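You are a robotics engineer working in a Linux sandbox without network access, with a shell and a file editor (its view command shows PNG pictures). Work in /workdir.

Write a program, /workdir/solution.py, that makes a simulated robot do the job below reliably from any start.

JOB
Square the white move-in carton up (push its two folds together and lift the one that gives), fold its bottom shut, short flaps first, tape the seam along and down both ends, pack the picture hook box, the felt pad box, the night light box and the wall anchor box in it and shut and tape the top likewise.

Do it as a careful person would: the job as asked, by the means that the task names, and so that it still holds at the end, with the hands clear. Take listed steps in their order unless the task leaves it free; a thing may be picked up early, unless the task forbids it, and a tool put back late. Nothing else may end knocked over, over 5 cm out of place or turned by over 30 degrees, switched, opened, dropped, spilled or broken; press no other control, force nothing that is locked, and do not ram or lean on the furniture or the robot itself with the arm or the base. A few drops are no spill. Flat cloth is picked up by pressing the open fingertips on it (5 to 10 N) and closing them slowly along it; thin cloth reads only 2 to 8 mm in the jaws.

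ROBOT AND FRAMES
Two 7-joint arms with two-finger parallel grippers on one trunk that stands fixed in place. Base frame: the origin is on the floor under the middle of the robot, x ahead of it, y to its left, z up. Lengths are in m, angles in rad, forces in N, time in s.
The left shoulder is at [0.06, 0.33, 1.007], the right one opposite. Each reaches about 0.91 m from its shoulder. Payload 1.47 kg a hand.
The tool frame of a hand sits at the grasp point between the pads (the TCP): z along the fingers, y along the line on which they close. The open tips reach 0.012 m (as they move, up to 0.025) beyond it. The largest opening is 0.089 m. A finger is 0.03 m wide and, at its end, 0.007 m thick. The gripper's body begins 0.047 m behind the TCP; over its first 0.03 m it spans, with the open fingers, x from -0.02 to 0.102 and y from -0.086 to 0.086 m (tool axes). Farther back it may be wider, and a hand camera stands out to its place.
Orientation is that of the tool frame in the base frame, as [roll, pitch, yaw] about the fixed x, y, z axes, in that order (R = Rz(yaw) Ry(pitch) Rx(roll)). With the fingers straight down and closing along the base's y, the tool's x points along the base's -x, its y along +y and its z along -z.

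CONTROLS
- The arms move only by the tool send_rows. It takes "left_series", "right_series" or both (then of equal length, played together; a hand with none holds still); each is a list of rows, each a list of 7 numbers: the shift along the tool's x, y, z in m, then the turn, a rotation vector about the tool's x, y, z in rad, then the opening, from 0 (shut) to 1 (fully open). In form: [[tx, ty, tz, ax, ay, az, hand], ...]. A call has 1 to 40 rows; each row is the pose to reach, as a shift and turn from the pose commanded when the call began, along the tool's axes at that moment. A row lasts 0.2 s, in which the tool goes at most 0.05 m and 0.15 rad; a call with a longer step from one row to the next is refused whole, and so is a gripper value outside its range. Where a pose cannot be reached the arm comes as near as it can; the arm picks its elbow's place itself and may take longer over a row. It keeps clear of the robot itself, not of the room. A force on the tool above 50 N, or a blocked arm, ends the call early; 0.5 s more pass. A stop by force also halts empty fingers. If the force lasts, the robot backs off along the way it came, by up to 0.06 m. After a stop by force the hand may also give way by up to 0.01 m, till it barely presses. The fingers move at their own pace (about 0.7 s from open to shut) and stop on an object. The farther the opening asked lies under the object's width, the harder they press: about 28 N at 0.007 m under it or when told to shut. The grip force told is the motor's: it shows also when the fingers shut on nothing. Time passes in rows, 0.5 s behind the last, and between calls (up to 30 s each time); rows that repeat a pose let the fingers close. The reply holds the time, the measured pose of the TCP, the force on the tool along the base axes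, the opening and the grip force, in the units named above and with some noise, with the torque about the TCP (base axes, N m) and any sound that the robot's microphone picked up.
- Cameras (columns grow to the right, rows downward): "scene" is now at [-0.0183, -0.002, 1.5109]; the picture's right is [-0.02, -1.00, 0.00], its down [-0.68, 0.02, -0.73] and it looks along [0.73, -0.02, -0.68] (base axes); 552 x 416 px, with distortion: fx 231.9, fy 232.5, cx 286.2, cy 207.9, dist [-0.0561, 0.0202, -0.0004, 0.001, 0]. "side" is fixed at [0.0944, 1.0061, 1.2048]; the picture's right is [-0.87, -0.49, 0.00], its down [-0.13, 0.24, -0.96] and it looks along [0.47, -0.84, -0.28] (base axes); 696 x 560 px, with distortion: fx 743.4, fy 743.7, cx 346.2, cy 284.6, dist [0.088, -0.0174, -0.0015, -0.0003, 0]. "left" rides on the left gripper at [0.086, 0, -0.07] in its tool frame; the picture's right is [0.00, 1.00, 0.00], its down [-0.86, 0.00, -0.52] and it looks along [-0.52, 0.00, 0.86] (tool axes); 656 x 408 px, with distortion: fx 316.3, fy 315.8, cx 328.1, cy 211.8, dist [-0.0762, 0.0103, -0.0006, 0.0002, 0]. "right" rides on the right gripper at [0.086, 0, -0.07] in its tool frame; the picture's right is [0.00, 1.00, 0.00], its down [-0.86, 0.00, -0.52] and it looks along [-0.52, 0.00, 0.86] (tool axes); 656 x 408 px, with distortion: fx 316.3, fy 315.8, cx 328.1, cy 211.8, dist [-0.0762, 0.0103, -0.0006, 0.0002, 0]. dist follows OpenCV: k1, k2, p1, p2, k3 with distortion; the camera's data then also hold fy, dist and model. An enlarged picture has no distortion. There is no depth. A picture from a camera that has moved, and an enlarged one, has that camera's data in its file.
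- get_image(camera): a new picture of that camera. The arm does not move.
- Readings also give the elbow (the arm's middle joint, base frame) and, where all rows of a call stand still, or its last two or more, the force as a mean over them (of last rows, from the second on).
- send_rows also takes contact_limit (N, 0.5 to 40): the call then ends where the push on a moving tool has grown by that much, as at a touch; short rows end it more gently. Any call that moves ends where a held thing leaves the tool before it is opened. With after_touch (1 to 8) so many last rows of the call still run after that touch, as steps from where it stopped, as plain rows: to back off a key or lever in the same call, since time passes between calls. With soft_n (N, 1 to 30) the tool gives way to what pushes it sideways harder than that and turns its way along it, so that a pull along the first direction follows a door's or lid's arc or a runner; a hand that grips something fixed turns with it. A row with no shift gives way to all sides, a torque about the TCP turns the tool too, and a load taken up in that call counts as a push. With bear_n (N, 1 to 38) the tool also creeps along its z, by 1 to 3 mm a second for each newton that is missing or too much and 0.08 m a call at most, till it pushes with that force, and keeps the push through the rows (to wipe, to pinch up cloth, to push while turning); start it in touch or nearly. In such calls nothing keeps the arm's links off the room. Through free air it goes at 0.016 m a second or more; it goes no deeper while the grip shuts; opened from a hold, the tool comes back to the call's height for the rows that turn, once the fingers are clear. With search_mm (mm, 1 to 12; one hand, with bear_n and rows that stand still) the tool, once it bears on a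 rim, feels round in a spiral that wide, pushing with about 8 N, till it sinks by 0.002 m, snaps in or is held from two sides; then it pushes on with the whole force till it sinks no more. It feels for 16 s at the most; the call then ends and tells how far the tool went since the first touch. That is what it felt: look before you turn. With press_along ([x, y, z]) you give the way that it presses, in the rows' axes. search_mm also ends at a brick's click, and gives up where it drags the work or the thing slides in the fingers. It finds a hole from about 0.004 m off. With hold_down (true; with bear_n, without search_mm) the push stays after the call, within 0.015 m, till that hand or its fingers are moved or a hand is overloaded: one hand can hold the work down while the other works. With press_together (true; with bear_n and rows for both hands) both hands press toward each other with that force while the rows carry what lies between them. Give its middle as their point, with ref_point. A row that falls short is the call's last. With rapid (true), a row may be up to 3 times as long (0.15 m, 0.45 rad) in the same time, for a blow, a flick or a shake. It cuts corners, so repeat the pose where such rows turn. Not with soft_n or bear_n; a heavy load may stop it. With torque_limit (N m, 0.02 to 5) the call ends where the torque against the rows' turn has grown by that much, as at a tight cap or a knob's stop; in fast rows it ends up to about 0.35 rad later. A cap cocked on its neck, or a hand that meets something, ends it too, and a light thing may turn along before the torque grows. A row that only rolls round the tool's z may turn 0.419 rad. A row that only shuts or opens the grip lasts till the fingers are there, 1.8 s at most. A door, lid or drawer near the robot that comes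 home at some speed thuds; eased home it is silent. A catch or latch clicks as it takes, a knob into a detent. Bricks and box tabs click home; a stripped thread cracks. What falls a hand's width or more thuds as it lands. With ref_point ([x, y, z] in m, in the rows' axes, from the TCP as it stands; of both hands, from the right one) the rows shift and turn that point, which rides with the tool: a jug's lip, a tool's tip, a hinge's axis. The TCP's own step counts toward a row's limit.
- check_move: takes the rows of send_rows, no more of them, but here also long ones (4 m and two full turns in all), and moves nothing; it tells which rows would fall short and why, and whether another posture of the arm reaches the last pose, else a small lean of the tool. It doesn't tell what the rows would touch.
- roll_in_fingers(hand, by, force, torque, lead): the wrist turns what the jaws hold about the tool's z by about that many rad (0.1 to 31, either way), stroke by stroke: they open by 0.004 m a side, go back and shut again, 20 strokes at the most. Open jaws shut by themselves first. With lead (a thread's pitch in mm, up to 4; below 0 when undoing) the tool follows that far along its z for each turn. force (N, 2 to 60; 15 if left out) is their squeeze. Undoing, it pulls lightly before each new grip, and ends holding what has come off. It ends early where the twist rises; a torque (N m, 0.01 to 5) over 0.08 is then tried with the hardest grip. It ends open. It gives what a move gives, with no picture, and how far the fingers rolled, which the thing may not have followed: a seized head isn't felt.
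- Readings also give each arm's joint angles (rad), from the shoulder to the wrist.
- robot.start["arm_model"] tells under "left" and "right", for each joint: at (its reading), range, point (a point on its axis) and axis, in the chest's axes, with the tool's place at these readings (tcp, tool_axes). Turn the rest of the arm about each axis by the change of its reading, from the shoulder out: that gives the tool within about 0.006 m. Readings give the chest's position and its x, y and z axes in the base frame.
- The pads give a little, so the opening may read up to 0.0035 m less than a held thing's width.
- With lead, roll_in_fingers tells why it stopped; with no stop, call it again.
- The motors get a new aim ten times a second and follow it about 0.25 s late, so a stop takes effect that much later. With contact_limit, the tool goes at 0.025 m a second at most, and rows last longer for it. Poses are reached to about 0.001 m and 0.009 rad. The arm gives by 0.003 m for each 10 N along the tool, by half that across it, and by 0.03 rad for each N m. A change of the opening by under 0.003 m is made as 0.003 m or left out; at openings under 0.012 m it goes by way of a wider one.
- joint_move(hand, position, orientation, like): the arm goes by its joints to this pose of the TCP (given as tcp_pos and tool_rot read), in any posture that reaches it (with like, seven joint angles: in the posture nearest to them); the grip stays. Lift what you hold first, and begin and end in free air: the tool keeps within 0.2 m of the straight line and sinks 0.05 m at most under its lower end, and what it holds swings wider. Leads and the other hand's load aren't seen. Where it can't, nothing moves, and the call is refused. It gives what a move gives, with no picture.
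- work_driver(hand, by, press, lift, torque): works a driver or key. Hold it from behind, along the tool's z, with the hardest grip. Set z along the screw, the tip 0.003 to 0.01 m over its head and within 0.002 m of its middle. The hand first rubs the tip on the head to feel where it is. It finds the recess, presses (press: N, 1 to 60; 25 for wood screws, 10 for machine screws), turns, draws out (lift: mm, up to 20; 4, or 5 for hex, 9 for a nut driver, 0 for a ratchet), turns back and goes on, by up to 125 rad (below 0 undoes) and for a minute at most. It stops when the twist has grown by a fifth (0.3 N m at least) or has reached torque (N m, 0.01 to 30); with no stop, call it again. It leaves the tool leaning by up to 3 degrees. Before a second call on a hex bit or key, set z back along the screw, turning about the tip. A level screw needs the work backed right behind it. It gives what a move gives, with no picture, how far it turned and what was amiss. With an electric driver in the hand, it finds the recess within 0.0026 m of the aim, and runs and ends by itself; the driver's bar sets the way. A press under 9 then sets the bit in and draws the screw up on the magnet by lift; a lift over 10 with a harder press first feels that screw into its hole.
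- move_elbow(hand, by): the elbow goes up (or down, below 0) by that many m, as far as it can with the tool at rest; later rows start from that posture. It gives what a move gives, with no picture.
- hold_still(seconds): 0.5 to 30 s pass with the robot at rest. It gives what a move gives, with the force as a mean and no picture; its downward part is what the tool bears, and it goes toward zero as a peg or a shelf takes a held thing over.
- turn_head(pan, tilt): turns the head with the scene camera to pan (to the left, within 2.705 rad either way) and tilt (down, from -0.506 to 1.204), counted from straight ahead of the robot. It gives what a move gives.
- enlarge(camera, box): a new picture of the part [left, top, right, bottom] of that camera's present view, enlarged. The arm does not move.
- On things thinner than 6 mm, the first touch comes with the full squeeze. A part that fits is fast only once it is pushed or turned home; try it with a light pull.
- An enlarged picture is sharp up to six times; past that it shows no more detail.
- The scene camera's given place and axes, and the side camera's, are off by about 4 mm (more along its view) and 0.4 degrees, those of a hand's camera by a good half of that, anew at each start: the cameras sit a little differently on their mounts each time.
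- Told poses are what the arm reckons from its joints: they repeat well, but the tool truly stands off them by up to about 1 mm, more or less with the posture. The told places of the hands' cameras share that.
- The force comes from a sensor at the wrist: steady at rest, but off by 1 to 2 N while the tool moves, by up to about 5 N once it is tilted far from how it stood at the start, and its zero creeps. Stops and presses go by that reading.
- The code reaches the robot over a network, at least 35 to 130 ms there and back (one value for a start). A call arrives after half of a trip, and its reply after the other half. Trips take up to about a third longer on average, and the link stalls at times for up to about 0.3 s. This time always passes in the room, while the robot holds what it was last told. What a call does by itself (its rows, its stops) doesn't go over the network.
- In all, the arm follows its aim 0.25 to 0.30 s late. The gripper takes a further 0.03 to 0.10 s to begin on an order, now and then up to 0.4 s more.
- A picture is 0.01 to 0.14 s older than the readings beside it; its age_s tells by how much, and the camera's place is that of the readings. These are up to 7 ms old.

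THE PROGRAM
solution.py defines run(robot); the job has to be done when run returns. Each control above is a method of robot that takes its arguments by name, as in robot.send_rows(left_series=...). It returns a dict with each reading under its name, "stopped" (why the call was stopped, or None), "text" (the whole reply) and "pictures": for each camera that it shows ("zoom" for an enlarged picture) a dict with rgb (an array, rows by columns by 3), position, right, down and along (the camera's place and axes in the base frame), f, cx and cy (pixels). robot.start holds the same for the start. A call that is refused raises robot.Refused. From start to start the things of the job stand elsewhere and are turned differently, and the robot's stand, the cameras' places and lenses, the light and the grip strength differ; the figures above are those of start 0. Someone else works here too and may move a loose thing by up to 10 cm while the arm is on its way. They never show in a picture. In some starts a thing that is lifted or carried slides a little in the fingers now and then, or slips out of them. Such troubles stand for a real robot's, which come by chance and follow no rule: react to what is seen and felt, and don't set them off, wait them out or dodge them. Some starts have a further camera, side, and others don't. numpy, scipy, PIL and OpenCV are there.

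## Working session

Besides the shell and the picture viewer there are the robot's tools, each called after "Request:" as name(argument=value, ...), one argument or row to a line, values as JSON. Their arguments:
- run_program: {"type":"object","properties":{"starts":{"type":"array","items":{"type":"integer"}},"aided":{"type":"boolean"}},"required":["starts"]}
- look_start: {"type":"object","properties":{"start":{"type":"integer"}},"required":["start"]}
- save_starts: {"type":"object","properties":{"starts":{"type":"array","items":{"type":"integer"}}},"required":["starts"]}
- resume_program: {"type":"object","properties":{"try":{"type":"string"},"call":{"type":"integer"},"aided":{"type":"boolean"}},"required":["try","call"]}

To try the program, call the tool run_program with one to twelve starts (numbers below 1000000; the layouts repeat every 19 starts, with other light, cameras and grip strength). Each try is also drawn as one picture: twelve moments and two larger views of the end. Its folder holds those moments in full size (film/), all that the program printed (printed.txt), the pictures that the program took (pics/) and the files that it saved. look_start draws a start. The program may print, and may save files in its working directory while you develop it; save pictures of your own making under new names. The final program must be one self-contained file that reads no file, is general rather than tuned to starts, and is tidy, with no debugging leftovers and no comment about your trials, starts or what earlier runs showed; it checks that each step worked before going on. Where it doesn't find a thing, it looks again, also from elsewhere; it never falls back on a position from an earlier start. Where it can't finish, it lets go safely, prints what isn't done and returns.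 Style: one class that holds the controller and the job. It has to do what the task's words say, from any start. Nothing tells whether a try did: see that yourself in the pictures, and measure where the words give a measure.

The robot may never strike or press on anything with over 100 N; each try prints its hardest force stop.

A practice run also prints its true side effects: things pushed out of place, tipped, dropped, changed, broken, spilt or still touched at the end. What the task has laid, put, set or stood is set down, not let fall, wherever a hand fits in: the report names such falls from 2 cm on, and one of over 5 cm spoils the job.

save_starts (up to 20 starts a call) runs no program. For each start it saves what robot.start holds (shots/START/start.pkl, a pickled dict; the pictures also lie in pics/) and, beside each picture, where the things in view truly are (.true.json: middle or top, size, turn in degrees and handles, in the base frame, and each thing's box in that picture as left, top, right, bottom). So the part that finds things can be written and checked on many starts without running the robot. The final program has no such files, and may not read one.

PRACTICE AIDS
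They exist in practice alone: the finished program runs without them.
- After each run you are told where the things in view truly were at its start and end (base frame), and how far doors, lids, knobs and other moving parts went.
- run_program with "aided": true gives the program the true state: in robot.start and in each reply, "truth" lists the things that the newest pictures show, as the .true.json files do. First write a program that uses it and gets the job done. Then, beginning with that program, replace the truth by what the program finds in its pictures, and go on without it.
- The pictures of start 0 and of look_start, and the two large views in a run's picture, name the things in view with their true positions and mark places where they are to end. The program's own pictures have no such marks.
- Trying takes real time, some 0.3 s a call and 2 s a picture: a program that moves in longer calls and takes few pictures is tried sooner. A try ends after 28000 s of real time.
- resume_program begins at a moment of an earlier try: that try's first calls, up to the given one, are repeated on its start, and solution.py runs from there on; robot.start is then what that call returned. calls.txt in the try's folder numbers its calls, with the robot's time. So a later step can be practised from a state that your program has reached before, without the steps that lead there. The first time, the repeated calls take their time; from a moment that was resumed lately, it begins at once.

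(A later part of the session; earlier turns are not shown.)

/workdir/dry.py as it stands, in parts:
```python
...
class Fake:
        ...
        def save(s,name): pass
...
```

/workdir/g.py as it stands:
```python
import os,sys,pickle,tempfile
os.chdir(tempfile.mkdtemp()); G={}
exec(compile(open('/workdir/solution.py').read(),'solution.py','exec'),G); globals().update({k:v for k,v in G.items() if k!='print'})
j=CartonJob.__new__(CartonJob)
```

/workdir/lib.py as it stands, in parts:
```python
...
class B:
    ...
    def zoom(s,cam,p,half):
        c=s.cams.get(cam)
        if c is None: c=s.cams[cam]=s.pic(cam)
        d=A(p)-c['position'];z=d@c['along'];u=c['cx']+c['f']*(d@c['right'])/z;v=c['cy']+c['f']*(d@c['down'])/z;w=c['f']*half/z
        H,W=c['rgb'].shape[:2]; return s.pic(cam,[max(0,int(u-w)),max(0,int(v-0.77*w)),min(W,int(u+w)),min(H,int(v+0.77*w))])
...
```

Request:
run_program(
  starts=[66,67,68,69,70,71,72,73,74,75,76,77],
)

```text
start 66: the program ran to its end; ended at 966 s after 492 calls; force stops 0; side effects: none; picture: runs/086_start66/film.png
truly, at the start (base frame, m): white move-in carton middle [0.645, -0.234, 0.742], turned -100.0 degrees; picture hook box middle [0.69, 0.113, 0.766], turned -175.0 degrees; white move-in carton inside top [0.601, -0.226, 0.818], turned -100.0 degrees; felt pad box middle [0.575, 0.103, 0.763], turned -175.0 degrees; night light box middle [0.699, 0.013, 0.768], turned -175.0 degrees; wall anchor box middle [0.583, 0.003, 0.765], turned -175.0 degrees; white move-in carton back bottom flap middle [0.532, -0.366, 0.751], turned to 0.0 degrees (shut 90.0, open 0.0); spares board middle [0.637, 0.058, 0.744], turned -175.0 degrees; white move-in carton right bottom flap middle [0.53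, -0.402, 0.744], turned to -0.0 degrees (shut 90.0, open 0.0); white move-in carton back wall middle [0.62, -0.381, 0.751], turned to 178.0 degrees (shut 90.0, open 0.0); white move-in carton right wall middle [0.614, -0.416, 0.744], turned to 2.0 degrees (shut 90.0, open 0.0); red tape gun middle [0.586, -0.562, 0.769], turned 7.0 degrees; white move-in carton front bottom flap middle [0.557, -0.219, 0.742], turned to 0.0 degrees (shut 90.0, open 0.0); white move-in carton back top flap middle [0.707, -0.396, 0.751], turned to 0.0 degrees (shut 90.0, open 0.0); white move-in carton left bottom flap middle [0.567, -0.185, 0.748], turned to 0.0 degrees (shut 90.0, open 0.0); white move-in carton left wall middle [0.651, -0.199, 0.748], turned to 2.0 degrees (shut 90.0, open 0.0)
truly, at the end (base frame, m): white move-in carton middle [0.573, -0.278, 0.792], turned 167.0 degrees; picture hook box middle [0.633, -0.231, 0.764], turned 77.0 degrees; white move-in carton inside top [0.59, -0.204, 0.748], turned 167.0 degrees; felt pad box middle [0.567, -0.215, 0.76], turned 77.0 degrees; night light box middle [0.637, -0.232, 0.8], turned 76.0 degrees; wall anchor box middle [0.567, -0.216, 0.79], turned -104.0 degrees; red tape gun middle [0.585, -0.562, 0.769], turned 7.0 degrees
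truly, parts that move: white move-in carton back bottom flap turns from 90 (shut) to 0 (open) degrees: 0 at the start, -1.5 to 90.3 on the way, 90 at the end; white move-in carton right bottom flap turns from 90 (shut) to 0 (open) degrees: -0 at the start, -0 to 147.7 on the way, 89.7 at the end; white move-in carton back wall turns from 90 (shut) to 0 (open) degrees: 178 at the start, 45 to 178 on the way, 92.4 at the end; white move-in carton right wall turns from 90 (shut) to 0 (open) degrees: 2 at the start, 2 to 135 on the way, 87.6 at the end; white move-in carton front bottom flap turns from 90 (shut) to 0 (open) degrees: 0 at the start, -0.3 to 90.3 on the way, 90 at the end; white move-in carton back top flap turns from 90 (shut) to 0 (open) degrees: 0 at the start, -58.8 to 90.8 on the way, 90.3 at the end; white move-in carton left bottom flap turns from 90 (shut) to 0 (open) degrees: 0 at the start, 0 to 157 on the way, 89.7 at the end; white move-in carton left wall turns from 90 (shut) to 0 (open) degrees: 2 at the start, 2 to 135 on the way, 87.6 at the end
The carton is packed and taped.

start 67: the program ran to its end; ended at 920 s after 470 calls; force stops 0; side effects: none; picture: runs/086_start67/film.png
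truly, at the start (base frame, m): white move-in carton middle [0.655, -0.277, 0.742], turned -106.0 degrees; picture hook box middle [0.63, 0.131, 0.766], turned 78.0 degrees; white move-in carton inside top [0.612, -0.265, 0.818], turned -106.0 degrees; felt pad box middle [0.655, 0.245, 0.763], turned 78.0 degrees; night light box middle [0.533, 0.152, 0.768], turned 78.0 degrees; wall anchor box middle [0.557, 0.266, 0.765], turned 78.0 degrees; white move-in carton left bottom flap middle [0.583, -0.22, 0.748], turned to 0.0 degrees (shut 90.0, open 0.0); spares board middle [0.594, 0.198, 0.744], turned 78.0 degrees; white move-in carton front bottom flap middle [0.569, -0.252, 0.742], turned to 0.0 degrees (shut 90.0, open 0.0); white move-in carton back bottom flap middle [0.528, -0.396, 0.751], turned to 0.0 degrees (shut 90.0, open 0.0); white move-in carton left wall middle [0.664, -0.243, 0.748], turned to 2.0 degrees (shut 90.0, open 0.0); white move-in carton right bottom flap middle [0.522, -0.431, 0.744], turned to -0.0 degrees (shut 90.0, open 0.0); white move-in carton back wall middle [0.613, -0.421, 0.751], turned to 178.0 degrees (shut 90.0, open 0.0); white move-in carton left top flap middle [0.746, -0.267, 0.748], turned to 0.0 degrees (shut 90.0, open 0.0); white move-in carton front top flap middle [0.74, -0.302, 0.742], turned to 0.0 degrees (shut 90.0, open 0.0)
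truly, at the end (base frame, m): white move-in carton middle [0.617, -0.232, 0.792], turned 163.0 degrees; picture hook box middle [0.678, -0.191, 0.764], turned 74.0 degrees; white move-in carton inside top [0.639, -0.158, 0.748], turned 163.0 degrees; felt pad box middle [0.613, -0.171, 0.76], turned -107.0 degrees; night light box middle [0.681, -0.194, 0.8], turned 73.0 degrees; wall anchor box middle [0.613, -0.174, 0.79], turned 73.0 degrees; red tape gun middle [0.675, -0.625, 0.769], turned 7.0 degrees
truly, parts that move: white move-in carton left bottom flap turns from 90 (shut) to 0 (open) degrees: 0 at the start, 0 to 153.6 on the way, 89.7 at the end; white move-in carton front bottom flap turns from 90 (shut) to 0 (open) degrees: 0 at the start, -0.1 to 90.4 on the way, 90 at the end; white move-in carton back bottom flap turns from 90 (shut) to 0 (open) degrees: 0 at the start, -1.5 to 90.4 on the way, 90 at the end; white move-in carton left wall turns from 90 (shut) to 0 (open) degrees: 2 at the start, 2 to 135 on the way, 87.8 at the end; white move-in carton right bottom flap turns from 90 (shut) to 0 (open) degrees: -0 at the start, -0 to 151.4 on the way, 89.7 at the end; white move-in carton back wall turns from 90 (shut) to 0 (open) degrees: 178 at the start, 45 to 178 on the way, 92.2 at the end; white move-in carton left top flap turns from 90 (shut) to 0 (open) degrees: 0 at the start, 0 to 104.8 on the way, 90 at the end; white move-in carton front top flap turns from 90 (shut) to 0 (open) degrees: 0 at the start, -109 to 90.3 on the way, 90.3 at the end
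The carton is packed and taped.

start 68: the program ran to its end; ended at 959 s after 493 calls; force stops 0; side effects: none; picture: runs/086_start68/film.png
truly, at the start (base frame, m): white move-in carton middle [0.59, -0.28, 0.742], turned -90.0 degrees; picture hook box middle [0.538, 0.032, 0.766], turned -79.0 degrees; white move-in carton inside top [0.545, -0.28, 0.818], turned -90.0 degrees; felt pad box middle [0.559, -0.082, 0.763], turned -79.0 degrees; night light box middle [0.636, 0.05, 0.768], turned -79.0 degrees; wall anchor box middle [0.657, -0.064, 0.765], turned -79.0 degrees; spares board middle [0.598, -0.016, 0.744], turned -79.0 degrees; white move-in carton front bottom flap middle [0.501, -0.28, 0.742], turned to 0.0 degrees (shut 90.0, open 0.0); white move-in carton back bottom flap middle [0.501, -0.43, 0.751], turned to 0.0 degrees (shut 90.0, open 0.0); white move-in carton left bottom flap middle [0.505, -0.245, 0.748], turned to 0.0 degrees (shut 90.0, open 0.0); white move-in carton right bottom flap middle [0.505, -0.465, 0.744], turned to -0.0 degrees (shut 90.0, open 0.0); white move-in carton back wall middle [0.59, -0.43, 0.751], turned to 178.0 degrees (shut 90.0, open 0.0); white move-in carton left wall middle [0.59, -0.245, 0.748], turned to 2.0 degrees (shut 90.0, open 0.0); white move-in carton right wall middle [0.59, -0.465, 0.744], turned to 2.0 degrees (shut 90.0, open 0.0); white move-in carton left top flap middle [0.675, -0.245, 0.748], turned to 0.0 degrees (shut 90.0, open 0.0); white move-in carton front top flap middle [0.679, -0.28, 0.742], turned to 0.0 degrees (shut 90.0, open 0.0)
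truly, at the end (base frame, m): white move-in carton middle [0.552, -0.356, 0.792], turned 165.0 degrees; picture hook box middle [0.614, -0.314, 0.764], turned -105.0 degrees; white move-in carton inside top [0.572, -0.282, 0.748], turned 165.0 degrees; felt pad box middle [0.547, -0.295, 0.76], turned -105.0 degrees; night light box middle [0.616, -0.315, 0.8], turned -105.0 degrees; wall anchor box middle [0.55, -0.295, 0.79], turned -105.0 degrees; red tape gun middle [0.599, -0.618, 0.769], turned 15.0 degrees; white move-in carton front top flap middle [0.562, -0.319, 0.843], turned to 90.3 degrees (shut 90.0, open 0.0)
truly, parts that move: white move-in carton front bottom flap turns from 90 (shut) to 0 (open) degrees: 0 at the start, -0.3 to 90.4 on the way, 90 at the end; white move-in carton back bottom flap turns from 90 (shut) to 0 (open) degrees: 0 at the start, -1.5 to 90.4 on the way, 90 at the end; white move-in carton left bottom flap turns from 90 (shut) to 0 (open) degrees: 0 at the start, 0 to 153 on the way, 89.7 at the end; white move-in carton right bottom flap turns from 90 (shut) to 0 (open) degrees: -0 at the start, -0 to 152.5 on the way, 89.7 at the end; white move-in carton back wall turns from 90 (shut) to 0 (open) degrees: 178 at the start, 45 to 178 on the way, 92.5 at the end; white move-in carton left wall turns from 90 (shut) to 0 (open) degrees: 2 at the start, 2 to 135 on the way, 87.5 at the end; white move-in carton right wall turns from 90 (shut) to 0 (open) degrees: 2 at the start, 2 to 135 on the way, 87.5 at the end; white move-in carton left top flap turns from 90 (shut) to 0 (open) degrees: 0 at the start, 0 to 104.7 on the way, 90 at the end
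The carton is packed and taped.

start 69: the program ran to its end; ended at 1205 s after 614 calls; force stops 0; side effects: none; picture: runs/086_start69/film.png
truly, at the start (base frame, m): picture hook box middle [0.62, 0.228, 0.766], turned -90.0 degrees; white move-in carton inside top [0.545, -0.28, 0.818], turned -90.0 degrees; felt pad box middle [0.62, 0.112, 0.763], turned -90.0 degrees; night light box middle [0.72, 0.228, 0.768], turned -90.0 degrees; wall anchor box middle [0.72, 0.112, 0.765], turned -90.0 degrees; white move-in carton left bottom flap middle [0.505, -0.245, 0.748], turned to 0.0 degrees (shut 90.0, open 0.0); white move-in carton front bottom flap middle [0.501, -0.28, 0.742], turned to 0.0 degrees (shut 90.0, open 0.0); white move-in carton left wall middle [0.59, -0.245, 0.748], turned to 2.0 degrees (shut 90.0, open 0.0); white move-in carton back bottom flap middle [0.501, -0.43, 0.751], turned to 0.0 degrees (shut 90.0, open 0.0); white move-in carton right bottom flap middle [0.505, -0.465, 0.744], turned to -0.0 degrees (shut 90.0, open 0.0); white move-in carton back wall middle [0.59, -0.43, 0.751], turned to 178.0 degrees (shut 90.0, open 0.0); white move-in carton left top flap middle [0.675, -0.245, 0.748], turned to 0.0 degrees (shut 90.0, open 0.0); white move-in carton right wall middle [0.59, -0.465, 0.744], turned to 2.0 degrees (shut 90.0, open 0.0); white move-in carton front top flap middle [0.679, -0.28, 0.742], turned to 0.0 degrees (shut 90.0, open 0.0); white move-in carton back top flap middle [0.679, -0.43, 0.751], turned to 0.0 degrees (shut 90.0, open 0.0); white move-in carton right top flap middle [0.675, -0.465, 0.744], turned to -0.0 degrees (shut 90.0, open 0.0)
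truly, at the end (base frame, m): white move-in carton middle [0.558, -0.201, 0.792], turned 153.0 degrees; picture hook box middle [0.638, -0.178, 0.764], turned -116.0 degrees; white move-in carton inside top [0.593, -0.133, 0.748], turned 153.0 degrees; felt pad box middle [0.564, -0.142, 0.76], turned -117.0 degrees; night light box middle [0.624, -0.175, 0.8], turned -118.0 degrees; wall anchor box middle [0.568, -0.144, 0.79], turned -117.0 degrees
truly, parts that move: white move-in carton left bottom flap turns from 90 (shut) to 0 (open) degrees: 0 at the start, 0 to 153.5 on the way, 89.7 at the end; white move-in carton front bottom flap turns from 90 (shut) to 0 (open) degrees: 0 at the start, -0.1 to 90.4 on the way, 90 at the end; white move-in carton left wall turns from 90 (shut) to 0 (open) degrees: 2 at the start, 2 to 135 on the way, 88.1 at the end; white move-in carton back bottom flap turns from 90 (shut) to 0 (open) degrees: 0 at the start, -1.5 to 90.5 on the way, 90 at the end; white move-in carton right bottom flap turns from 90 (shut) to 0 (open) degrees: -0 at the start, -0 to 156.2 on the way, 89.7 at the end; white move-in carton back wall turns from 90 (shut) to 0 (open) degrees: 178 at the start, 45 to 178 on the way, 91.9 at the end; white move-in carton left top flap turns from 90 (shut) to 0 (open) degrees: 0 at the start, 0 to 104.8 on the way, 88.2 at the end; white move-in carton right wall turns from 90 (shut) to 0 (open) degrees: 2 at the start, 2 to 135 on the way, 88.1 at the end
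Trouble: the tape gun has slipped in the right hand
Trouble: the tape gun is not to be seen
Trouble: the tape gun is not to be seen
Trouble: the tape gun is not to be seen
Trouble: the tape gun is not to be seen
Trouble: the tape gun is not to be seen
Trouble: the tape gun is not to be seen
Not done: shutting and taping the top.

start 70: the program ran to its end; ended at 929 s after 470 calls; force stops 0; side effects: none; picture: runs/086_start70/film.png
truly, at the start (base frame, m): white move-in carton middle [0.6, -0.183, 0.742], turned -91.0 degrees; picture hook box middle [0.696, 0.106, 0.766], turned 179.0 degrees; white move-in carton inside top [0.556, -0.183, 0.818], turned -91.0 degrees; felt pad box middle [0.58, 0.109, 0.763], turned 179.0 degrees; night light box middle [0.694, 0.006, 0.768], turned 179.0 degrees; wall anchor box middle [0.578, 0.009, 0.765], turned 179.0 degrees; white move-in carton back bottom flap middle [0.51, -0.332, 0.751], turned to 0.0 degrees (shut 90.0, open 0.0); white move-in carton front bottom flap middle [0.512, -0.182, 0.742], turned to 0.0 degrees (shut 90.0, open 0.0); white move-in carton left bottom flap middle [0.516, -0.147, 0.748], turned to 0.0 degrees (shut 90.0, open 0.0); white move-in carton right bottom flap middle [0.513, -0.367, 0.744], turned to -0.0 degrees (shut 90.0, open 0.0); white move-in carton back wall middle [0.598, -0.333, 0.751], turned to 178.0 degrees (shut 90.0, open 0.0); white move-in carton left wall middle [0.601, -0.148, 0.748], turned to 2.0 degrees (shut 90.0, open 0.0); white move-in carton right wall middle [0.598, -0.368, 0.744], turned to 2.0 degrees (shut 90.0, open 0.0); spares board middle [0.637, 0.058, 0.744], turned 179.0 degrees; white move-in carton back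 top flap middle [0.687, -0.334, 0.751], turned to 0.0 degrees (shut 90.0, open 0.0); white move-in carton left top flap middle [0.686, -0.149, 0.748], turned to 0.0 degrees (shut 90.0, open 0.0)
truly, at the end (base frame, m): white move-in carton middle [0.578, -0.277, 0.792], turned 167.0 degrees; picture hook box middle [0.65, -0.23, 0.764], turned 79.0 degrees; white move-in carton inside top [0.595, -0.202, 0.748], turned 167.0 degrees; felt pad box middle [0.571, -0.217, 0.76], turned 78.0 degrees; night light box middle [0.639, -0.23, 0.8], turned 77.0 degrees; wall anchor box middle [0.574, -0.219, 0.79], turned 77.0 degrees
truly, parts that move: white move-in carton back bottom flap turns from 90 (shut) to 0 (open) degrees: 0 at the start, -1.5 to 90.4 on the way, 90 at the end; white move-in carton front bottom flap turns from 90 (shut) to 0 (open) degrees: 0 at the start, 0 to 90.5 on the way, 90 at the end; white move-in carton left bottom flap turns from 90 (shut) to 0 (open) degrees: 0 at the start, 0 to 155.9 on the way, 89.7 at the end; white move-in carton right bottom flap turns from 90 (shut) to 0 (open) degrees: -0 at the start, -0 to 151.7 on the way, 89.7 at the end; white move-in carton back wall turns from 90 (shut) to 0 (open) degrees: 178 at the start, 45 to 178 on the way, 91.9 at the end; white move-in carton left wall turns from 90 (shut) to 0 (open) degrees: 2 at the start, 2 to 135 on the way, 88.1 at the end; white move-in carton right wall turns from 90 (shut) to 0 (open) degrees: 2 at the start, 2 to 135 on the way, 88.1 at the end; white move-in carton back top flap turns from 90 (shut) to 0 (open) degrees: 0 at the start, -59 to 90.9 on the way, 90.3 at the end
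The carton is packed and taped.

start 71: the program ran to its end; ended at 961 s after 482 calls; force stops 0; side effects: none; picture: runs/086_start71/film.png
truly, at the start (base frame, m): white move-in carton middle [0.596, -0.222, 0.742], turned -68.0 degrees; picture hook box middle [0.61, 0.174, 0.766], turned -134.0 degrees; white move-in carton inside top [0.555, -0.238, 0.818], turned -68.0 degrees; felt pad box middle [0.53, 0.09, 0.763], turned -134.0 degrees; night light box middle [0.682, 0.105, 0.768], turned -134.0 degrees; wall anchor box middle [0.602, 0.021, 0.765], turned -134.0 degrees; spares board middle [0.606, 0.097, 0.744], turned -134.0 degrees; white move-in carton left bottom flap middle [0.504, -0.221, 0.748], turned to 0.0 degrees (shut 90.0, open 0.0); white move-in carton front bottom flap middle [0.514, -0.255, 0.742], turned to 0.0 degrees (shut 90.0, open 0.0); white move-in carton left wall middle [0.583, -0.189, 0.748], turned to 2.0 degrees (shut 90.0, open 0.0); white move-in carton back bottom flap middle [0.569, -0.394, 0.751], turned to 0.0 degrees (shut 90.0, open 0.0); white move-in carton left top flap middle [0.662, -0.158, 0.748], turned to 0.0 degrees (shut 90.0, open 0.0); white move-in carton right bottom flap middle [0.586, -0.425, 0.744], turned to -0.0 degrees (shut 90.0, open 0.0); white move-in carton back wall middle [0.652, -0.361, 0.751], turned to 178.0 degrees (shut 90.0, open 0.0)
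truly, at the end (base frame, m): white move-in carton middle [0.58, -0.272, 0.792], turned 167.0 degrees; picture hook box middle [0.635, -0.23, 0.764], turned 77.0 degrees; white move-in carton inside top [0.597, -0.197, 0.748], turned 167.0 degrees; felt pad box middle [0.569, -0.214, 0.76], turned -102.0 degrees; night light box middle [0.64, -0.228, 0.8], turned 78.0 degrees; wall anchor box middle [0.568, -0.21, 0.791], turned -103.0 degrees; red tape gun middle [0.606, -0.558, 0.769], turned -3.0 degrees
truly, parts that move: white move-in carton left bottom flap turns from 90 (shut) to 0 (open) degrees: 0 at the start, 0 to 157.1 on the way, 89.7 at the end; white move-in carton front bottom flap turns from 90 (shut) to 0 (open) degrees: 0 at the start, -0.1 to 90.5 on the way, 90 at the end; white move-in carton left wall turns from 90 (shut) to 0 (open) degrees: 2 at the start, 2 to 135 on the way, 87.6 at the end; white move-in carton back bottom flap turns from 90 (shut) to 0 (open) degrees: 0 at the start, -1.5 to 90.4 on the way, 90 at the end; white move-in carton left top flap turns from 90 (shut) to 0 (open) degrees: 0 at the start, 0 to 104.7 on the way, 90 at the end; white move-in carton right bottom flap turns from 90 (shut) to 0 (open) degrees: -0 at the start, -0 to 152.9 on the way, 89.7 at the end; white move-in carton back wall turns from 90 (shut) to 0 (open) degrees: 178 at the start, 45 to 178 on the way, 92.4 at the end; white move-in carton front top flap turns from 90 (shut) to 0 (open) degrees: 0 at the start, -108.8 to 90.3 on the way, 90.3 at the end
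The carton is packed and taped.

start 72: the program ran to its end; ended at 953 s after 492 calls; force stops 0; side effects: none; picture: runs/086_start72/film.png
truly, at the start (base frame, m): white move-in carton middle [0.709, -0.347, 0.742], turned 90.0 degrees; picture hook box middle [0.682, 0.032, 0.766], turned 79.0 degrees; white move-in carton inside top [0.754, -0.347, 0.818], turned 90.0 degrees; felt pad box middle [0.704, 0.146, 0.763], turned 79.0 degrees; night light box middle [0.584, 0.05, 0.768], turned 79.0 degrees; wall anchor box middle [0.606, 0.164, 0.765], turned 79.0 degrees; white move-in carton left top flap middle [0.624, -0.382, 0.748], turned to 0.0 degrees (shut 90.0, open 0.0); white move-in carton front top flap middle [0.62, -0.347, 0.742], turned to 0.0 degrees (shut 90.0, open 0.0); white move-in carton left wall middle [0.709, -0.382, 0.748], turned to 2.0 degrees (shut 90.0, open 0.0); white move-in carton back top flap middle [0.62, -0.197, 0.751], turned to 0.0 degrees (shut 90.0, open 0.0); white move-in carton right top flap middle [0.624, -0.162, 0.744], turned to -0.0 degrees (shut 90.0, open 0.0); white move-in carton back wall middle [0.709, -0.197, 0.751], turned to 178.0 degrees (shut 90.0, open 0.0); white move-in carton left bottom flap middle [0.794, -0.382, 0.748], turned to 0.0 degrees (shut 90.0, open 0.0); white move-in carton right wall middle [0.709, -0.162, 0.744], turned to 2.0 degrees (shut 90.0, open 0.0); white move-in carton front bottom flap middle [0.798, -0.347, 0.742], turned to 0.0 degrees (shut 90.0, open 0.0); white move-in carton back bottom flap middle [0.798, -0.197, 0.751], turned to 0.0 degrees (shut 90.0, open 0.0)
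truly, at the end (base frame, m): white move-in carton middle [0.638, -0.086, 0.792], turned -14.0 degrees; picture hook box middle [0.679, -0.193, 0.764], turned 79.0 degrees; white move-in carton inside top [0.62, -0.16, 0.748], turned -14.0 degrees; felt pad box middle [0.601, -0.175, 0.76], turned 77.0 degrees; night light box middle [0.667, -0.191, 0.8], turned 77.0 degrees; wall anchor box middle [0.602, -0.175, 0.79], turned 77.0 degrees
truly, parts that move: white move-in carton left top flap turns from 90 (shut) to 0 (open) degrees: 0 at the start, 0 to 112.2 on the way, 90 at the end; white move-in carton front top flap turns from 90 (shut) to 0 (open) degrees: 0 at the start, -58.9 to 90.6 on the way, 90.3 at the end; white move-in carton left wall turns from 90 (shut) to 0 (open) degrees: 2 at the start, 2 to 135 on the way, 87.9 at the end; white move-in carton back top flap turns from 90 (shut) to 0 (open) degrees: 0 at the start, -108.6 to 90.3 on the way, 90.3 at the end; white move-in carton right top flap turns from 90 (shut) to 0 (open) degrees: -0 at the start, -0 to 104.6 on the way, 90 at the end; white move-in carton back wall turns from 90 (shut) to 0 (open) degrees: 178 at the start, 45 to 178 on the way, 92.1 at the end; white move-in carton left bottom flap turns from 90 (shut) to 0 (open) degrees: 0 at the start, 0 to 151.8 on the way, 89.7 at the end; white move-in carton right wall turns from 90 (shut) to 0 (open) degrees: 2 at the start, 2 to 135 on the way, 87.9 at the end
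The carton is packed and taped.

start 73: the program ran to its end; ended at 901 s after 456 calls; force stops 0; side effects: none; picture: runs/086_start73/film.png
truly, at the start (base frame, m): white move-in carton middle [0.625, -0.072, 0.742], turned -79.0 degrees; picture hook box middle [0.588, 0.306, 0.766], turned -56.0 degrees; white move-in carton inside top [0.581, -0.08, 0.818], turned -79.0 degrees; felt pad box middle [0.653, 0.21, 0.763], turned -56.0 degrees; night light box middle [0.67, 0.362, 0.768], turned -56.0 degrees; wall anchor box middle [0.736, 0.267, 0.765], turned -56.0 degrees; spares board middle [0.662, 0.286, 0.744], turned -56.0 degrees; white move-in carton left bottom flap middle [0.535, -0.054, 0.748], turned to 0.0 degrees (shut 90.0, open 0.0); white move-in carton front bottom flap middle [0.538, -0.089, 0.742], turned to 0.0 degrees (shut 90.0, open 0.0); white move-in carton back bottom flap middle [0.566, -0.236, 0.751], turned to 0.0 degrees (shut 90.0, open 0.0); white move-in carton right bottom flap middle [0.577, -0.27, 0.744], turned to -0.0 degrees (shut 90.0, open 0.0); white move-in carton left wall middle [0.619, -0.038, 0.748], turned to 2.0 degrees (shut 90.0, open 0.0); white move-in carton back wall middle [0.654, -0.219, 0.751], turned to 178.0 degrees (shut 90.0, open 0.0)
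truly, at the end (base frame, m): white move-in carton middle [0.615, -0.234, 0.792], turned 163.0 degrees; picture hook box middle [0.673, -0.194, 0.764], turned -107.0 degrees; white move-in carton inside top [0.637, -0.16, 0.748], turned 163.0 degrees; felt pad box middle [0.609, -0.173, 0.76], turned -106.0 degrees; night light box middle [0.682, -0.196, 0.8], turned -106.0 degrees; wall anchor box middle [0.611, -0.175, 0.79], turned -106.0 degrees
truly, parts that move: white move-in carton left bottom flap turns from 90 (shut) to 0 (open) degrees: 0 at the start, 0 to 157.2 on the way, 89.7 at the end; white move-in carton front bottom flap turns from 90 (shut) to 0 (open) degrees: 0 at the start, -0.3 to 90.4 on the way, 90 at the end; white move-in carton back bottom flap turns from 90 (shut) to 0 (open) degrees: 0 at the start, -1.5 to 90.3 on the way, 90 at the end; white move-in carton right bottom flap turns from 90 (shut) to 0 (open) degrees: -0 at the start, -0 to 149.7 on the way, 89.7 at the end; white move-in carton left wall turns from 90 (shut) to 0 (open) degrees: 2 at the start, 2 to 135 on the way, 87.5 at the end; white move-in carton back wall turns from 90 (shut) to 0 (open) degrees: 178 at the start, 45 to 178 on the way, 92.5 at the end; white move-in carton right wall turns from 90 (shut) to 0 (open) degrees: 2 at the start, 2 to 135 on the way, 87.5 at the end; white move-in carton back top flap turns from 90 (shut) to 0 (open) degrees: 0 at the start, -59.1 to 90.9 on the way, 90.3 at the end
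The carton is packed and taped.

start 74: the program ran to its end; ended at 932 s after 476 calls; force stops 0; side effects: none; picture: runs/086_start74/film.png
truly, at the start (base frame, m): white move-in carton middle [0.552, -0.173, 0.742], turned -69.0 degrees; picture hook box middle [0.616, 0.187, 0.766], turned 106.0 degrees; white move-in carton inside top [0.511, -0.188, 0.818], turned -69.0 degrees; felt pad box middle [0.584, 0.299, 0.763], turned 106.0 degrees; night light box middle [0.52, 0.16, 0.768], turned 106.0 degrees; wall anchor box middle [0.488, 0.271, 0.765], turned 106.0 degrees; spares board middle [0.552, 0.229, 0.744], turned 106.0 degrees; white move-in carton left bottom flap middle [0.46, -0.17, 0.748], turned to 0.0 degrees (shut 90.0, open 0.0); white move-in carton front bottom flap middle [0.469, -0.204, 0.742], turned to 0.0 degrees (shut 90.0, open 0.0); white move-in carton left wall middle [0.54, -0.14, 0.748], turned to 2.0 degrees (shut 90.0, open 0.0); white move-in carton back bottom flap middle [0.522, -0.344, 0.751], turned to 0.0 degrees (shut 90.0, open 0.0); white move-in carton back wall middle [0.605, -0.313, 0.751], turned to 178.0 degrees (shut 90.0, open 0.0); white move-in carton left top flap middle [0.619, -0.11, 0.748], turned to 0.0 degrees (shut 90.0, open 0.0); white move-in carton front top flap middle [0.635, -0.141, 0.742], turned to 0.0 degrees (shut 90.0, open 0.0); white move-in carton back top flap middle [0.688, -0.282, 0.751], turned to 0.0 degrees (shut 90.0, open 0.0)
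truly, at the end (base frame, m): white move-in carton middle [0.59, -0.204, 0.792], turned 164.0 degrees; picture hook box middle [0.651, -0.164, 0.764], turned 75.0 degrees; white move-in carton inside top [0.611, -0.131, 0.748], turned 164.0 degrees; felt pad box middle [0.585, -0.143, 0.76], turned 74.0 degrees; night light box middle [0.656, -0.165, 0.8], turned 74.0 degrees; wall anchor box middle [0.588, -0.146, 0.79], turned 74.0 degrees; red tape gun middle [0.603, -0.534, 0.769], turned 19.0 degrees
truly, parts that move: white move-in carton left bottom flap turns from 90 (shut) to 0 (open) degrees: 0 at the start, 0 to 157.3 on the way, 89.7 at the end; white move-in carton front bottom flap turns from 90 (shut) to 0 (open) degrees: 0 at the start, -0.1 to 90.5 on the way, 90 at the end; white move-in carton left wall turns from 90 (shut) to 0 (open) degrees: 2 at the start, 2 to 135 on the way, 88.1 at the end; white move-in carton back bottom flap turns from 90 (shut) to 0 (open) degrees: 0 at the start, -1.5 to 90.4 on the way, 90 at the end; white move-in carton back wall turns from 90 (shut) to 0 (open) degrees: 178 at the start, 45 to 178 on the way, 91.9 at the end; white move-in carton left top flap turns from 90 (shut) to 0 (open) degrees: 0 at the start, 0 to 104.7 on the way, 90 at the end; white move-in carton front top flap turns from 90 (shut) to 0 (open) degrees: 0 at the start, -109.1 to 90.3 on the way, 90.3 at the end; white move-in carton back top flap turns from 90 (shut) to 0 (open) degrees: 0 at the start, -59.2 to 90.9 on the way, 90.3 at the end
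The carton is packed and taped.

start 75: the program ran to its end; ended at 951 s after 462 calls; force stops 0; side effects: none; picture: runs/086_start75/film.png
truly, at the start (base frame, m): picture hook box middle [0.608, 0.135, 0.766], turned -51.0 degrees; white move-in carton inside top [0.624, -0.18, 0.818], turned -83.0 degrees; felt pad box middle [0.681, 0.045, 0.763], turned -51.0 degrees; night light box middle [0.686, 0.198, 0.768], turned -51.0 degrees; wall anchor box middle [0.759, 0.108, 0.765], turned -51.0 degrees; white move-in carton front bottom flap middle [0.58, -0.186, 0.742], turned to 0.0 degrees (shut 90.0, open 0.0); white move-in carton left bottom flap middle [0.58, -0.15, 0.748], turned to 0.0 degrees (shut 90.0, open 0.0); white move-in carton back bottom flap middle [0.599, -0.334, 0.751], turned to 0.0 degrees (shut 90.0, open 0.0); white move-in carton right bottom flap middle [0.608, -0.369, 0.744], turned to -0.0 degrees (shut 90.0, open 0.0); white move-in carton left wall middle [0.664, -0.14, 0.748], turned to 2.0 degrees (shut 90.0, open 0.0)
truly, at the end (base frame, m): white move-in carton middle [0.615, -0.24, 0.792], turned 163.0 degrees; picture hook box middle [0.678, -0.197, 0.764], turned -106.0 degrees; white move-in carton inside top [0.637, -0.167, 0.748], turned 163.0 degrees; felt pad box middle [0.611, -0.178, 0.76], turned -106.0 degrees; night light box middle [0.681, -0.198, 0.8], turned -106.0 degrees; wall anchor box middle [0.614, -0.18, 0.79], turned -106.0 degrees
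truly, parts that move: white move-in carton front bottom flap turns from 90 (shut) to 0 (open) degrees: 0 at the start, 0 to 90.5 on the way, 90 at the end; white move-in carton left bottom flap turns from 90 (shut) to 0 (open) degrees: 0 at the start, 0 to 158.6 on the way, 89.7 at the end; white move-in carton back bottom flap turns from 90 (shut) to 0 (open) degrees: 0 at the start, -1.5 to 90.4 on the way, 90 at the end; white move-in carton right bottom flap turns from 90 (shut) to 0 (open) degrees: -0 at the start, -0 to 149.9 on the way, 89.7 at the end; white move-in carton left wall turns from 90 (shut) to 0 (open) degrees: 2 at the start, 2 to 135 on the way, 87.9 at the end; white move-in carton back wall turns from 90 (shut) to 0 (open) degrees: 178 at the start, 45 to 178 on the way, 92.1 at the end; white move-in carton right wall turns from 90 (shut) to 0 (open) degrees: 2 at the start, 2 to 135 on the way, 87.9 at the end; white move-in carton back top flap turns from 90 (shut) to 0 (open) degrees: 0 at the start, -58.9 to 90.9 on the way, 90.3 at the end
The carton is packed and taped.

start 76: the program ran to its end; ended at 937 s after 473 calls; force stops 0; side effects: none; picture: runs/086_start76/film.png
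truly, at the start (base frame, m): white move-in carton middle [0.69, -0.23, 0.742], turned -90.0 degrees; picture hook box middle [0.805, 0.281, 0.766], turned -172.0 degrees; white move-in carton inside top [0.645, -0.23, 0.818], turned -90.0 degrees; felt pad box middle [0.69, 0.264, 0.763], turned -172.0 degrees; night light box middle [0.82, 0.182, 0.768], turned -172.0 degrees; wall anchor box middle [0.705, 0.165, 0.765], turned -172.0 degrees; white move-in carton left bottom flap middle [0.605, -0.195, 0.748], turned to 0.0 degrees (shut 90.0, open 0.0); white move-in carton front bottom flap middle [0.601, -0.23, 0.742], turned to 0.0 degrees (shut 90.0, open 0.0); white move-in carton back bottom flap middle [0.601, -0.38, 0.751], turned to 0.0 degrees (shut 90.0, open 0.0); white move-in carton right bottom flap middle [0.605, -0.415, 0.744], turned to -0.0 degrees (shut 90.0, open 0.0); white move-in carton left wall middle [0.69, -0.195, 0.748], turned to 2.0 degrees (shut 90.0, open 0.0); white move-in carton back wall middle [0.69, -0.38, 0.751], turned to 178.0 degrees (shut 90.0, open 0.0)
truly, at the end (base frame, m): white move-in carton middle [0.617, -0.23, 0.792], turned 163.0 degrees; picture hook box middle [0.675, -0.189, 0.764], turned 73.0 degrees; white move-in carton inside top [0.639, -0.157, 0.748], turned 163.0 degrees; felt pad box middle [0.611, -0.168, 0.76], turned 74.0 degrees; night light box middle [0.684, -0.186, 0.8], turned 73.0 degrees; wall anchor box middle [0.618, -0.167, 0.79], turned 74.0 degrees
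truly, parts that move: white move-in carton left bottom flap turns from 90 (shut) to 0 (open) degrees: 0 at the start, 0 to 160.1 on the way, 89.7 at the end; white move-in carton front bottom flap turns from 90 (shut) to 0 (open) degrees: 0 at the start, 0 to 90.5 on the way, 90 at the end; white move-in carton back bottom flap turns from 90 (shut) to 0 (open) degrees: 0 at the start, -1.5 to 90.4 on the way, 90 at the end; white move-in carton right bottom flap turns from 90 (shut) to 0 (open) degrees: -0 at the start, -0 to 151.7 on the way, 89.7 at the end; white move-in carton left wall turns from 90 (shut) to 0 (open) degrees: 2 at the start, 2 to 135 on the way, 88.3 at the end; white move-in carton back wall turns from 90 (shut) to 0 (open) degrees: 178 at the start, 45 to 178 on the way, 91.7 at the end; white move-in carton back top flap turns from 90 (shut) to 0 (open) degrees: 0 at the start, -59 to 91 on the way, 90.3 at the end; white move-in carton front top flap turns from 90 (shut) to 0 (open) degrees: 0 at the start, -108.1 to 90.3 on the way, 90.3 at the end
The carton is packed and taped.

start 77: the program ran to its end; ended at 907 s after 468 calls; force stops 0; side effects: none; picture: runs/086_start77/film.png
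truly, at the start (base frame, m): white move-in carton middle [0.59, -0.23, 0.742], turned -90.0 degrees; picture hook box middle [0.652, 0.213, 0.766], turned -79.0 degrees; white move-in carton inside top [0.545, -0.23, 0.818], turned -90.0 degrees; felt pad box middle [0.674, 0.099, 0.763], turned -79.0 degrees; night light box middle [0.75, 0.233, 0.768], turned -79.0 degrees; wall anchor box middle [0.772, 0.119, 0.765], turned -79.0 degrees; white move-in carton front bottom flap middle [0.501, -0.23, 0.742], turned to 0.0 degrees (shut 90.0, open 0.0); white move-in carton left bottom flap middle [0.505, -0.195, 0.748], turned to 0.0 degrees (shut 90.0, open 0.0); white move-in carton back bottom flap middle [0.501, -0.38, 0.751], turned to 0.0 degrees (shut 90.0, open 0.0); white move-in carton left wall middle [0.59, -0.195, 0.748], turned to 2.0 degrees (shut 90.0, open 0.0); white move-in carton right bottom flap middle [0.505, -0.415, 0.744], turned to -0.0 degrees (shut 90.0, open 0.0); white move-in carton back wall middle [0.59, -0.38, 0.751], turned to 178.0 degrees (shut 90.0, open 0.0); white move-in carton left top flap middle [0.675, -0.195, 0.748], turned to 0.0 degrees (shut 90.0, open 0.0); white move-in carton front top flap middle [0.679, -0.23, 0.742], turned to 0.0 degrees (shut 90.0, open 0.0); white move-in carton back top flap middle [0.679, -0.38, 0.751], turned to 0.0 degrees (shut 90.0, open 0.0); red tape gun middle [0.619, -0.575, 0.769], turned 0.0 degrees
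truly, at the end (base frame, m): white move-in carton middle [0.553, -0.186, 0.792], turned 153.0 degrees; picture hook box middle [0.621, -0.154, 0.764], turned -116.0 degrees; white move-in carton inside top [0.589, -0.118, 0.748], turned 153.0 degrees; felt pad box middle [0.562, -0.125, 0.76], turned -117.0 degrees; night light box middle [0.627, -0.158, 0.8], turned -118.0 degrees; wall anchor box middle [0.566, -0.126, 0.79], turned -118.0 degrees; red tape gun middle [0.619, -0.575, 0.769], turned 0.0 degrees
truly, parts that move: white move-in carton front bottom flap turns from 90 (shut) to 0 (open) degrees: 0 at the start, -0.3 to 90.4 on the way, 90 at the end; white move-in carton left bottom flap turns from 90 (shut) to 0 (open) degrees: 0 at the start, 0 to 156.3 on the way, 89.7 at the end; white move-in carton back bottom flap turns from 90 (shut) to 0 (open) degrees: 0 at the start, -1.5 to 90.3 on the way, 90 at the end; white move-in carton left wall turns from 90 (shut) to 0 (open) degrees: 2 at the start, 2 to 135 on the way, 87.5 at the end; white move-in carton right bottom flap turns from 90 (shut) to 0 (open) degrees: -0 at the start, -0 to 149.6 on the way, 89.7 at the end; white move-in carton back wall turns from 90 (shut) to 0 (open) degrees: 178 at the start, 45 to 178 on the way, 92.5 at the end; white move-in carton left top flap turns from 90 (shut) to 0 (open) degrees: 0 at the start, 0 to 104.7 on the way, 90 at the end; white move-in carton front top flap turns from 90 (shut) to 0 (open) degrees: 0 at the start, -109.5 to 90.3 on the way, 90.3 at the end
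The carton is packed and taped.
```

```bash
cd /workdir && cat tabs.py && ls runs/086_start69 runs/086_start69/film && ls runs/086_start69/pics | tail -60 | tr '\n' ' ' && sed -n '395,470p' runs/086_start69/calls.txt | cut -c1-140
```

```text
exec(open('/workdir/g.py').read())
import glob,json,re
from PIL import Image
rows=[]
for run in sorted(glob.glob('/workdir/runs/%s*'%sys.argv[1])):
    L=open(run+'/log.txt').read(); ims=[]
    zooms=sorted(glob.glob(run+'/pics/*zoom.png')); calls=[int(l.split()[0]) for l in open(run+'/calls.txt') if 'enlarge' in l]
    for tag,mid,d in (('s07',ON_FLAPS,0),('s09',UPRIGHT,1),('end',UPRIGHT,0)):
        m=re.search(r'=== %s call (\d+) t=\d+ carton \(([^)]*)\)'%tag,L)
        if not m: ims.append(np.zeros((130,90,3),np.uint8)); continue
        k=max(i for i,c in enumerate(calls) if c<=int(m.group(1)))+d; p=json.load(open(zooms[k][:-4]+'.json')); p['rgb']=np.array(Image.open(zooms[k]).convert('RGB'))
        pl,_=G['_fit'](p,seen_edges(p,Place(*eval(m.group(2))),standing(mid,SHORT_UP if d else SHUT)),Place(*eval(m.group(2))),0.02,3)
        z,y=np.meshgrid(mid+0.065-np.arange(130)*.001,0.045-np.arange(90)*.001,indexing='ij')
        im=sample(p['rgb'],project(p,placed(pl,np.stack([z*0-LENGTH/2-CARD,y,z],-1)))); ims.append(im)
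        o=colours(im)['orange'][:,35:55].mean(1)>0.5; e=np.flatnonzero(np.diff(np.r_[0,o,0]))
        print(run[-8:],tag,e-12,end=' | ')
    print(); rows.append(np.vstack(ims))
Image.fromarray(cv2.resize(np.hstack(rows),None,fx=1.6,fy=1.6)).save('/workdir/v/a.png')
runs/086_start69:
calls.txt
film
film.png
pics
printed.txt
solution.py

runs/086_start69/film:
00_0s.png
01_37s.png
02_83s.png
03_140s.png
04_242s.png
05_385s.png
06_530s.png
07_671s.png
08_801s.png
09_964s.png
10_1099s.png
11_1205s.png
526_right.json 526_right.png 528_zoom.json 528_zoom.png 533_scene.json 533_scene.png 534_zoom.json 534_zoom.png 535_zoom.json 535_zoom.png 537_right.json 537_right.png 539_zoom.json 539_zoom.png 542_zoom.json 542_zoom.png 569_right.json 569_right.png 571_zoom.json 571_zoom.png 576_scene.json 576_scene.png 577_zoom.json 577_zoom.png 578_zoom.json 578_zoom.png 580_right.json 580_right.png 582_zoom.json 582_zoom.png 585_zoom.json 585_zoom.png 612_right.json 612_right.png 614_zoom.json 614_zoom.png 619_scene.json 619_scene.png 620_zoom.json 620_zoom.png 621_zoom.json 621_zoom.png 623_right.json 623_right.png 625_zoom.json 625_zoom.png 628_zoom.json 628_zoom.png 654_right.json 654_right.png 656_zoom.json 656_zoom.png 661_scene.json 661_scene.png 662_zoom.json 662_zoom.png 663_zoom.json 663_zoom.png 665_right.json 665_right.png 395 792.2 s send_rows
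396 797.4 s send_rows
397 799.1 s send_rows
398 800.8 s joint_move
399 801.1 s get_image
400 801.9 s enlarge
401 802.8 s enlarge
402 806.9 s send_rows
403 807.0 s get_image
404 810.4 s send_rows
405 811.1 s enlarge
406 817.2 s send_rows
407 818.4 s send_rows
408 819.2 s send_rows
409 819.3 s enlarge
410 821.3 s send_rows
411 823.3 s send_rows
412 824.7 s send_rows
413 826.1 s send_rows
414 828.1 s send_rows
415 829.1 s send_rows
416 830.1 s send_rows
417 830.9 s send_rows
418 833.4 s send_rows
419 834.6 s send_rows
420 835.8 s send_rows
421 839.8 s send_rows
422 841.4 s send_rows
423 842.8 s send_rows
424 845.0 s send_rows
425 847.2 s send_rows
426 851.8 s send_rows
427 854.2 s send_rows
428 855.2 s send_rows
429 856.2 s send_rows
430 857.0 s send_rows
431 858.8 s send_rows
432 859.8 s send_rows
433 865.8 s send_rows
434 867.8 s send_rows
435 867.9 s get_image
436 870.7 s send_rows
437 870.8 s enlarge
438 872.7 s send_rows
439 878.7 s send_rows
440 880.5 s send_rows
441 882.6 s joint_move
442 882.7 s get_image
443 883.6 s enlarge
444 884.5 s enlarge
445 888.7 s send_rows
446 888.8 s get_image
447 892.2 s send_rows
448 893.0 s enlarge
449 898.5 s send_rows
450 899.7 s send_rows
451 899.8 s enlarge
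452 901.0 s send_rows
453 903.0 s send_rows
454 904.5 s send_rows
455 905.8 s send_rows
456 907.9 s send_rows
457 908.9 s send_rows
458 909.8 s send_rows
459 910.7 s send_rows
460 912.5 s send_rows
461 913.8 s send_rows
462 915.8 s send_rows
463 919.8 s send_rows
464 921.3 s send_rows
465 922.7 s send_rows
466 924.9 s send_rows
467 927.1 s send_rows
468 931.7 s send_rows
469 934.1 s send_rows
470 935.1 s send_rows
```

View /workdir/runs/086_start69/film.png

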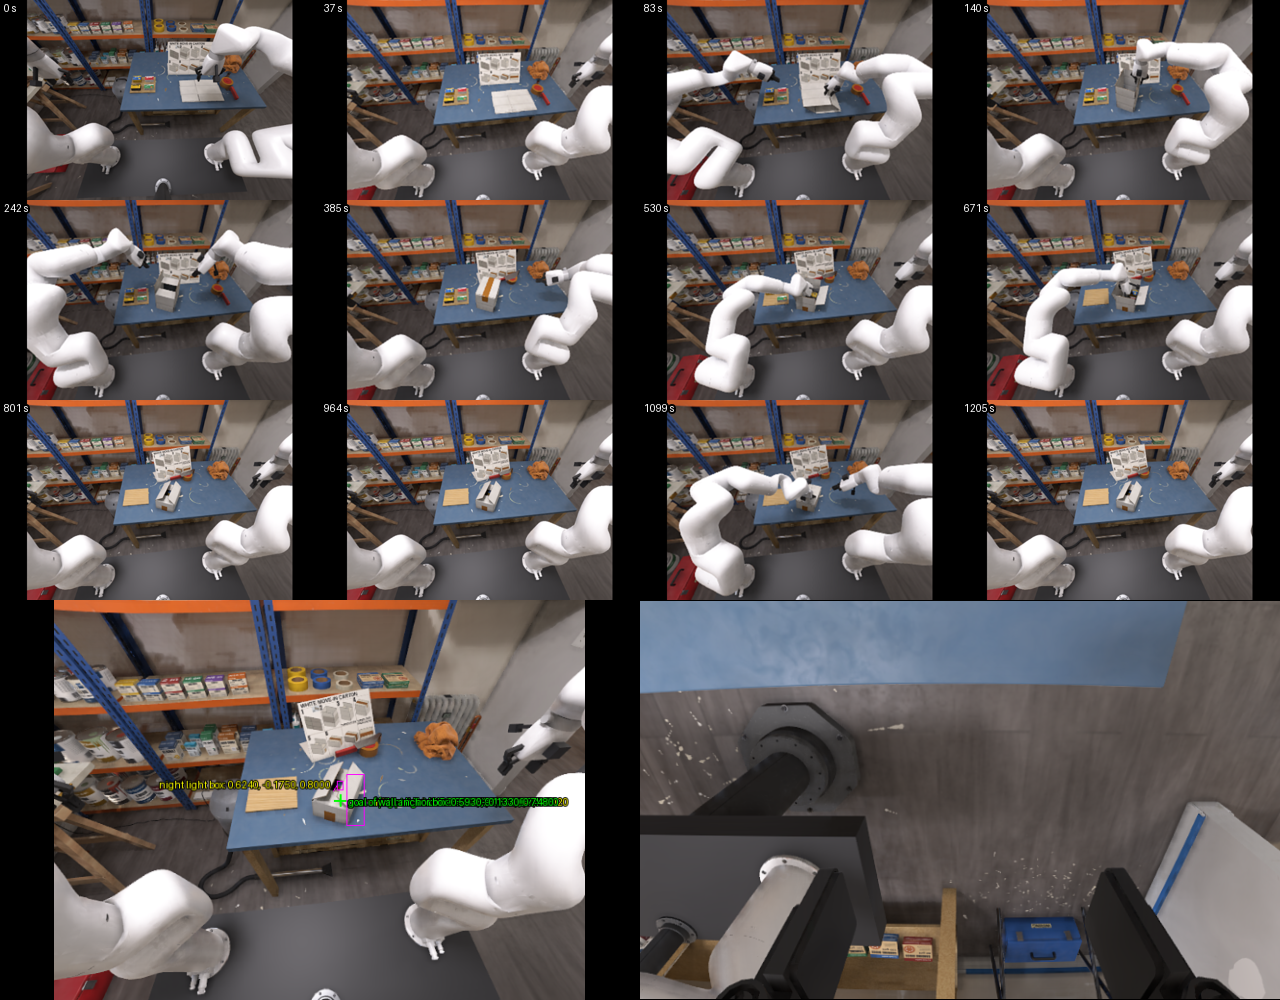

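```bash
cd /workdir && python3 - <<'E'
import glob,numpy as np,cv2
from PIL import Image
ims=[]
for s in range(66,78):
    z=sorted(glob.glob('runs/086_start%d/pics/*zoom.png'%s))
    im=Image.open(z[-1]).convert('RGB'); w,h=im.size
    im=np.array(im.crop((w*.2,0,w*.8,h)).resize((270,340))); cv2.putText(im,str(s),(5,22),0,.8,(255,255,0),2); ims.append(im)
Image.fromarray(np.vstack([np.hstack(ims[:6]),np.hstack(ims[6:])])).save('v/a.png')
E
ls runs/086_start69/pics | grep png | awk -F_ '$1>385 && $1<470' | tr '\n' ' '; sed -n '372,400p' runs/086_start69/calls.txt | tr '\n' ';'
```

```text
397_zoom.png 439_right.png 441_zoom.png 446_scene.png 447_zoom.png 448_zoom.png 450_right.png 452_zoom.png 456_zoom.png 372 747.5 s send_rows;373 748.5 s send_rows;374 749.5 s send_rows;375 750.3 s send_rows;376 751.9 s send_rows;377 754.2 s send_rows;378 756.2 s send_rows;379 760.2 s send_rows;380 761.6 s send_rows;381 763.0 s send_rows;382 765.2 s send_rows;383 767.4 s send_rows;384 772.0 s send_rows;385 774.4 s send_rows;386 775.4 s send_rows;387 776.2 s send_rows;388 778.0 s send_rows;389 779.0 s send_rows;390 785.0 s send_rows;391 787.0 s send_rows;392 787.0 s get_image;393 790.1 s send_rows;394 790.1 s enlarge;395 792.2 s send_rows;396 797.4 s send_rows;397 799.1 s send_rows;398 800.8 s joint_move;399 801.1 s get_image;400 801.9 s enlarge;
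```

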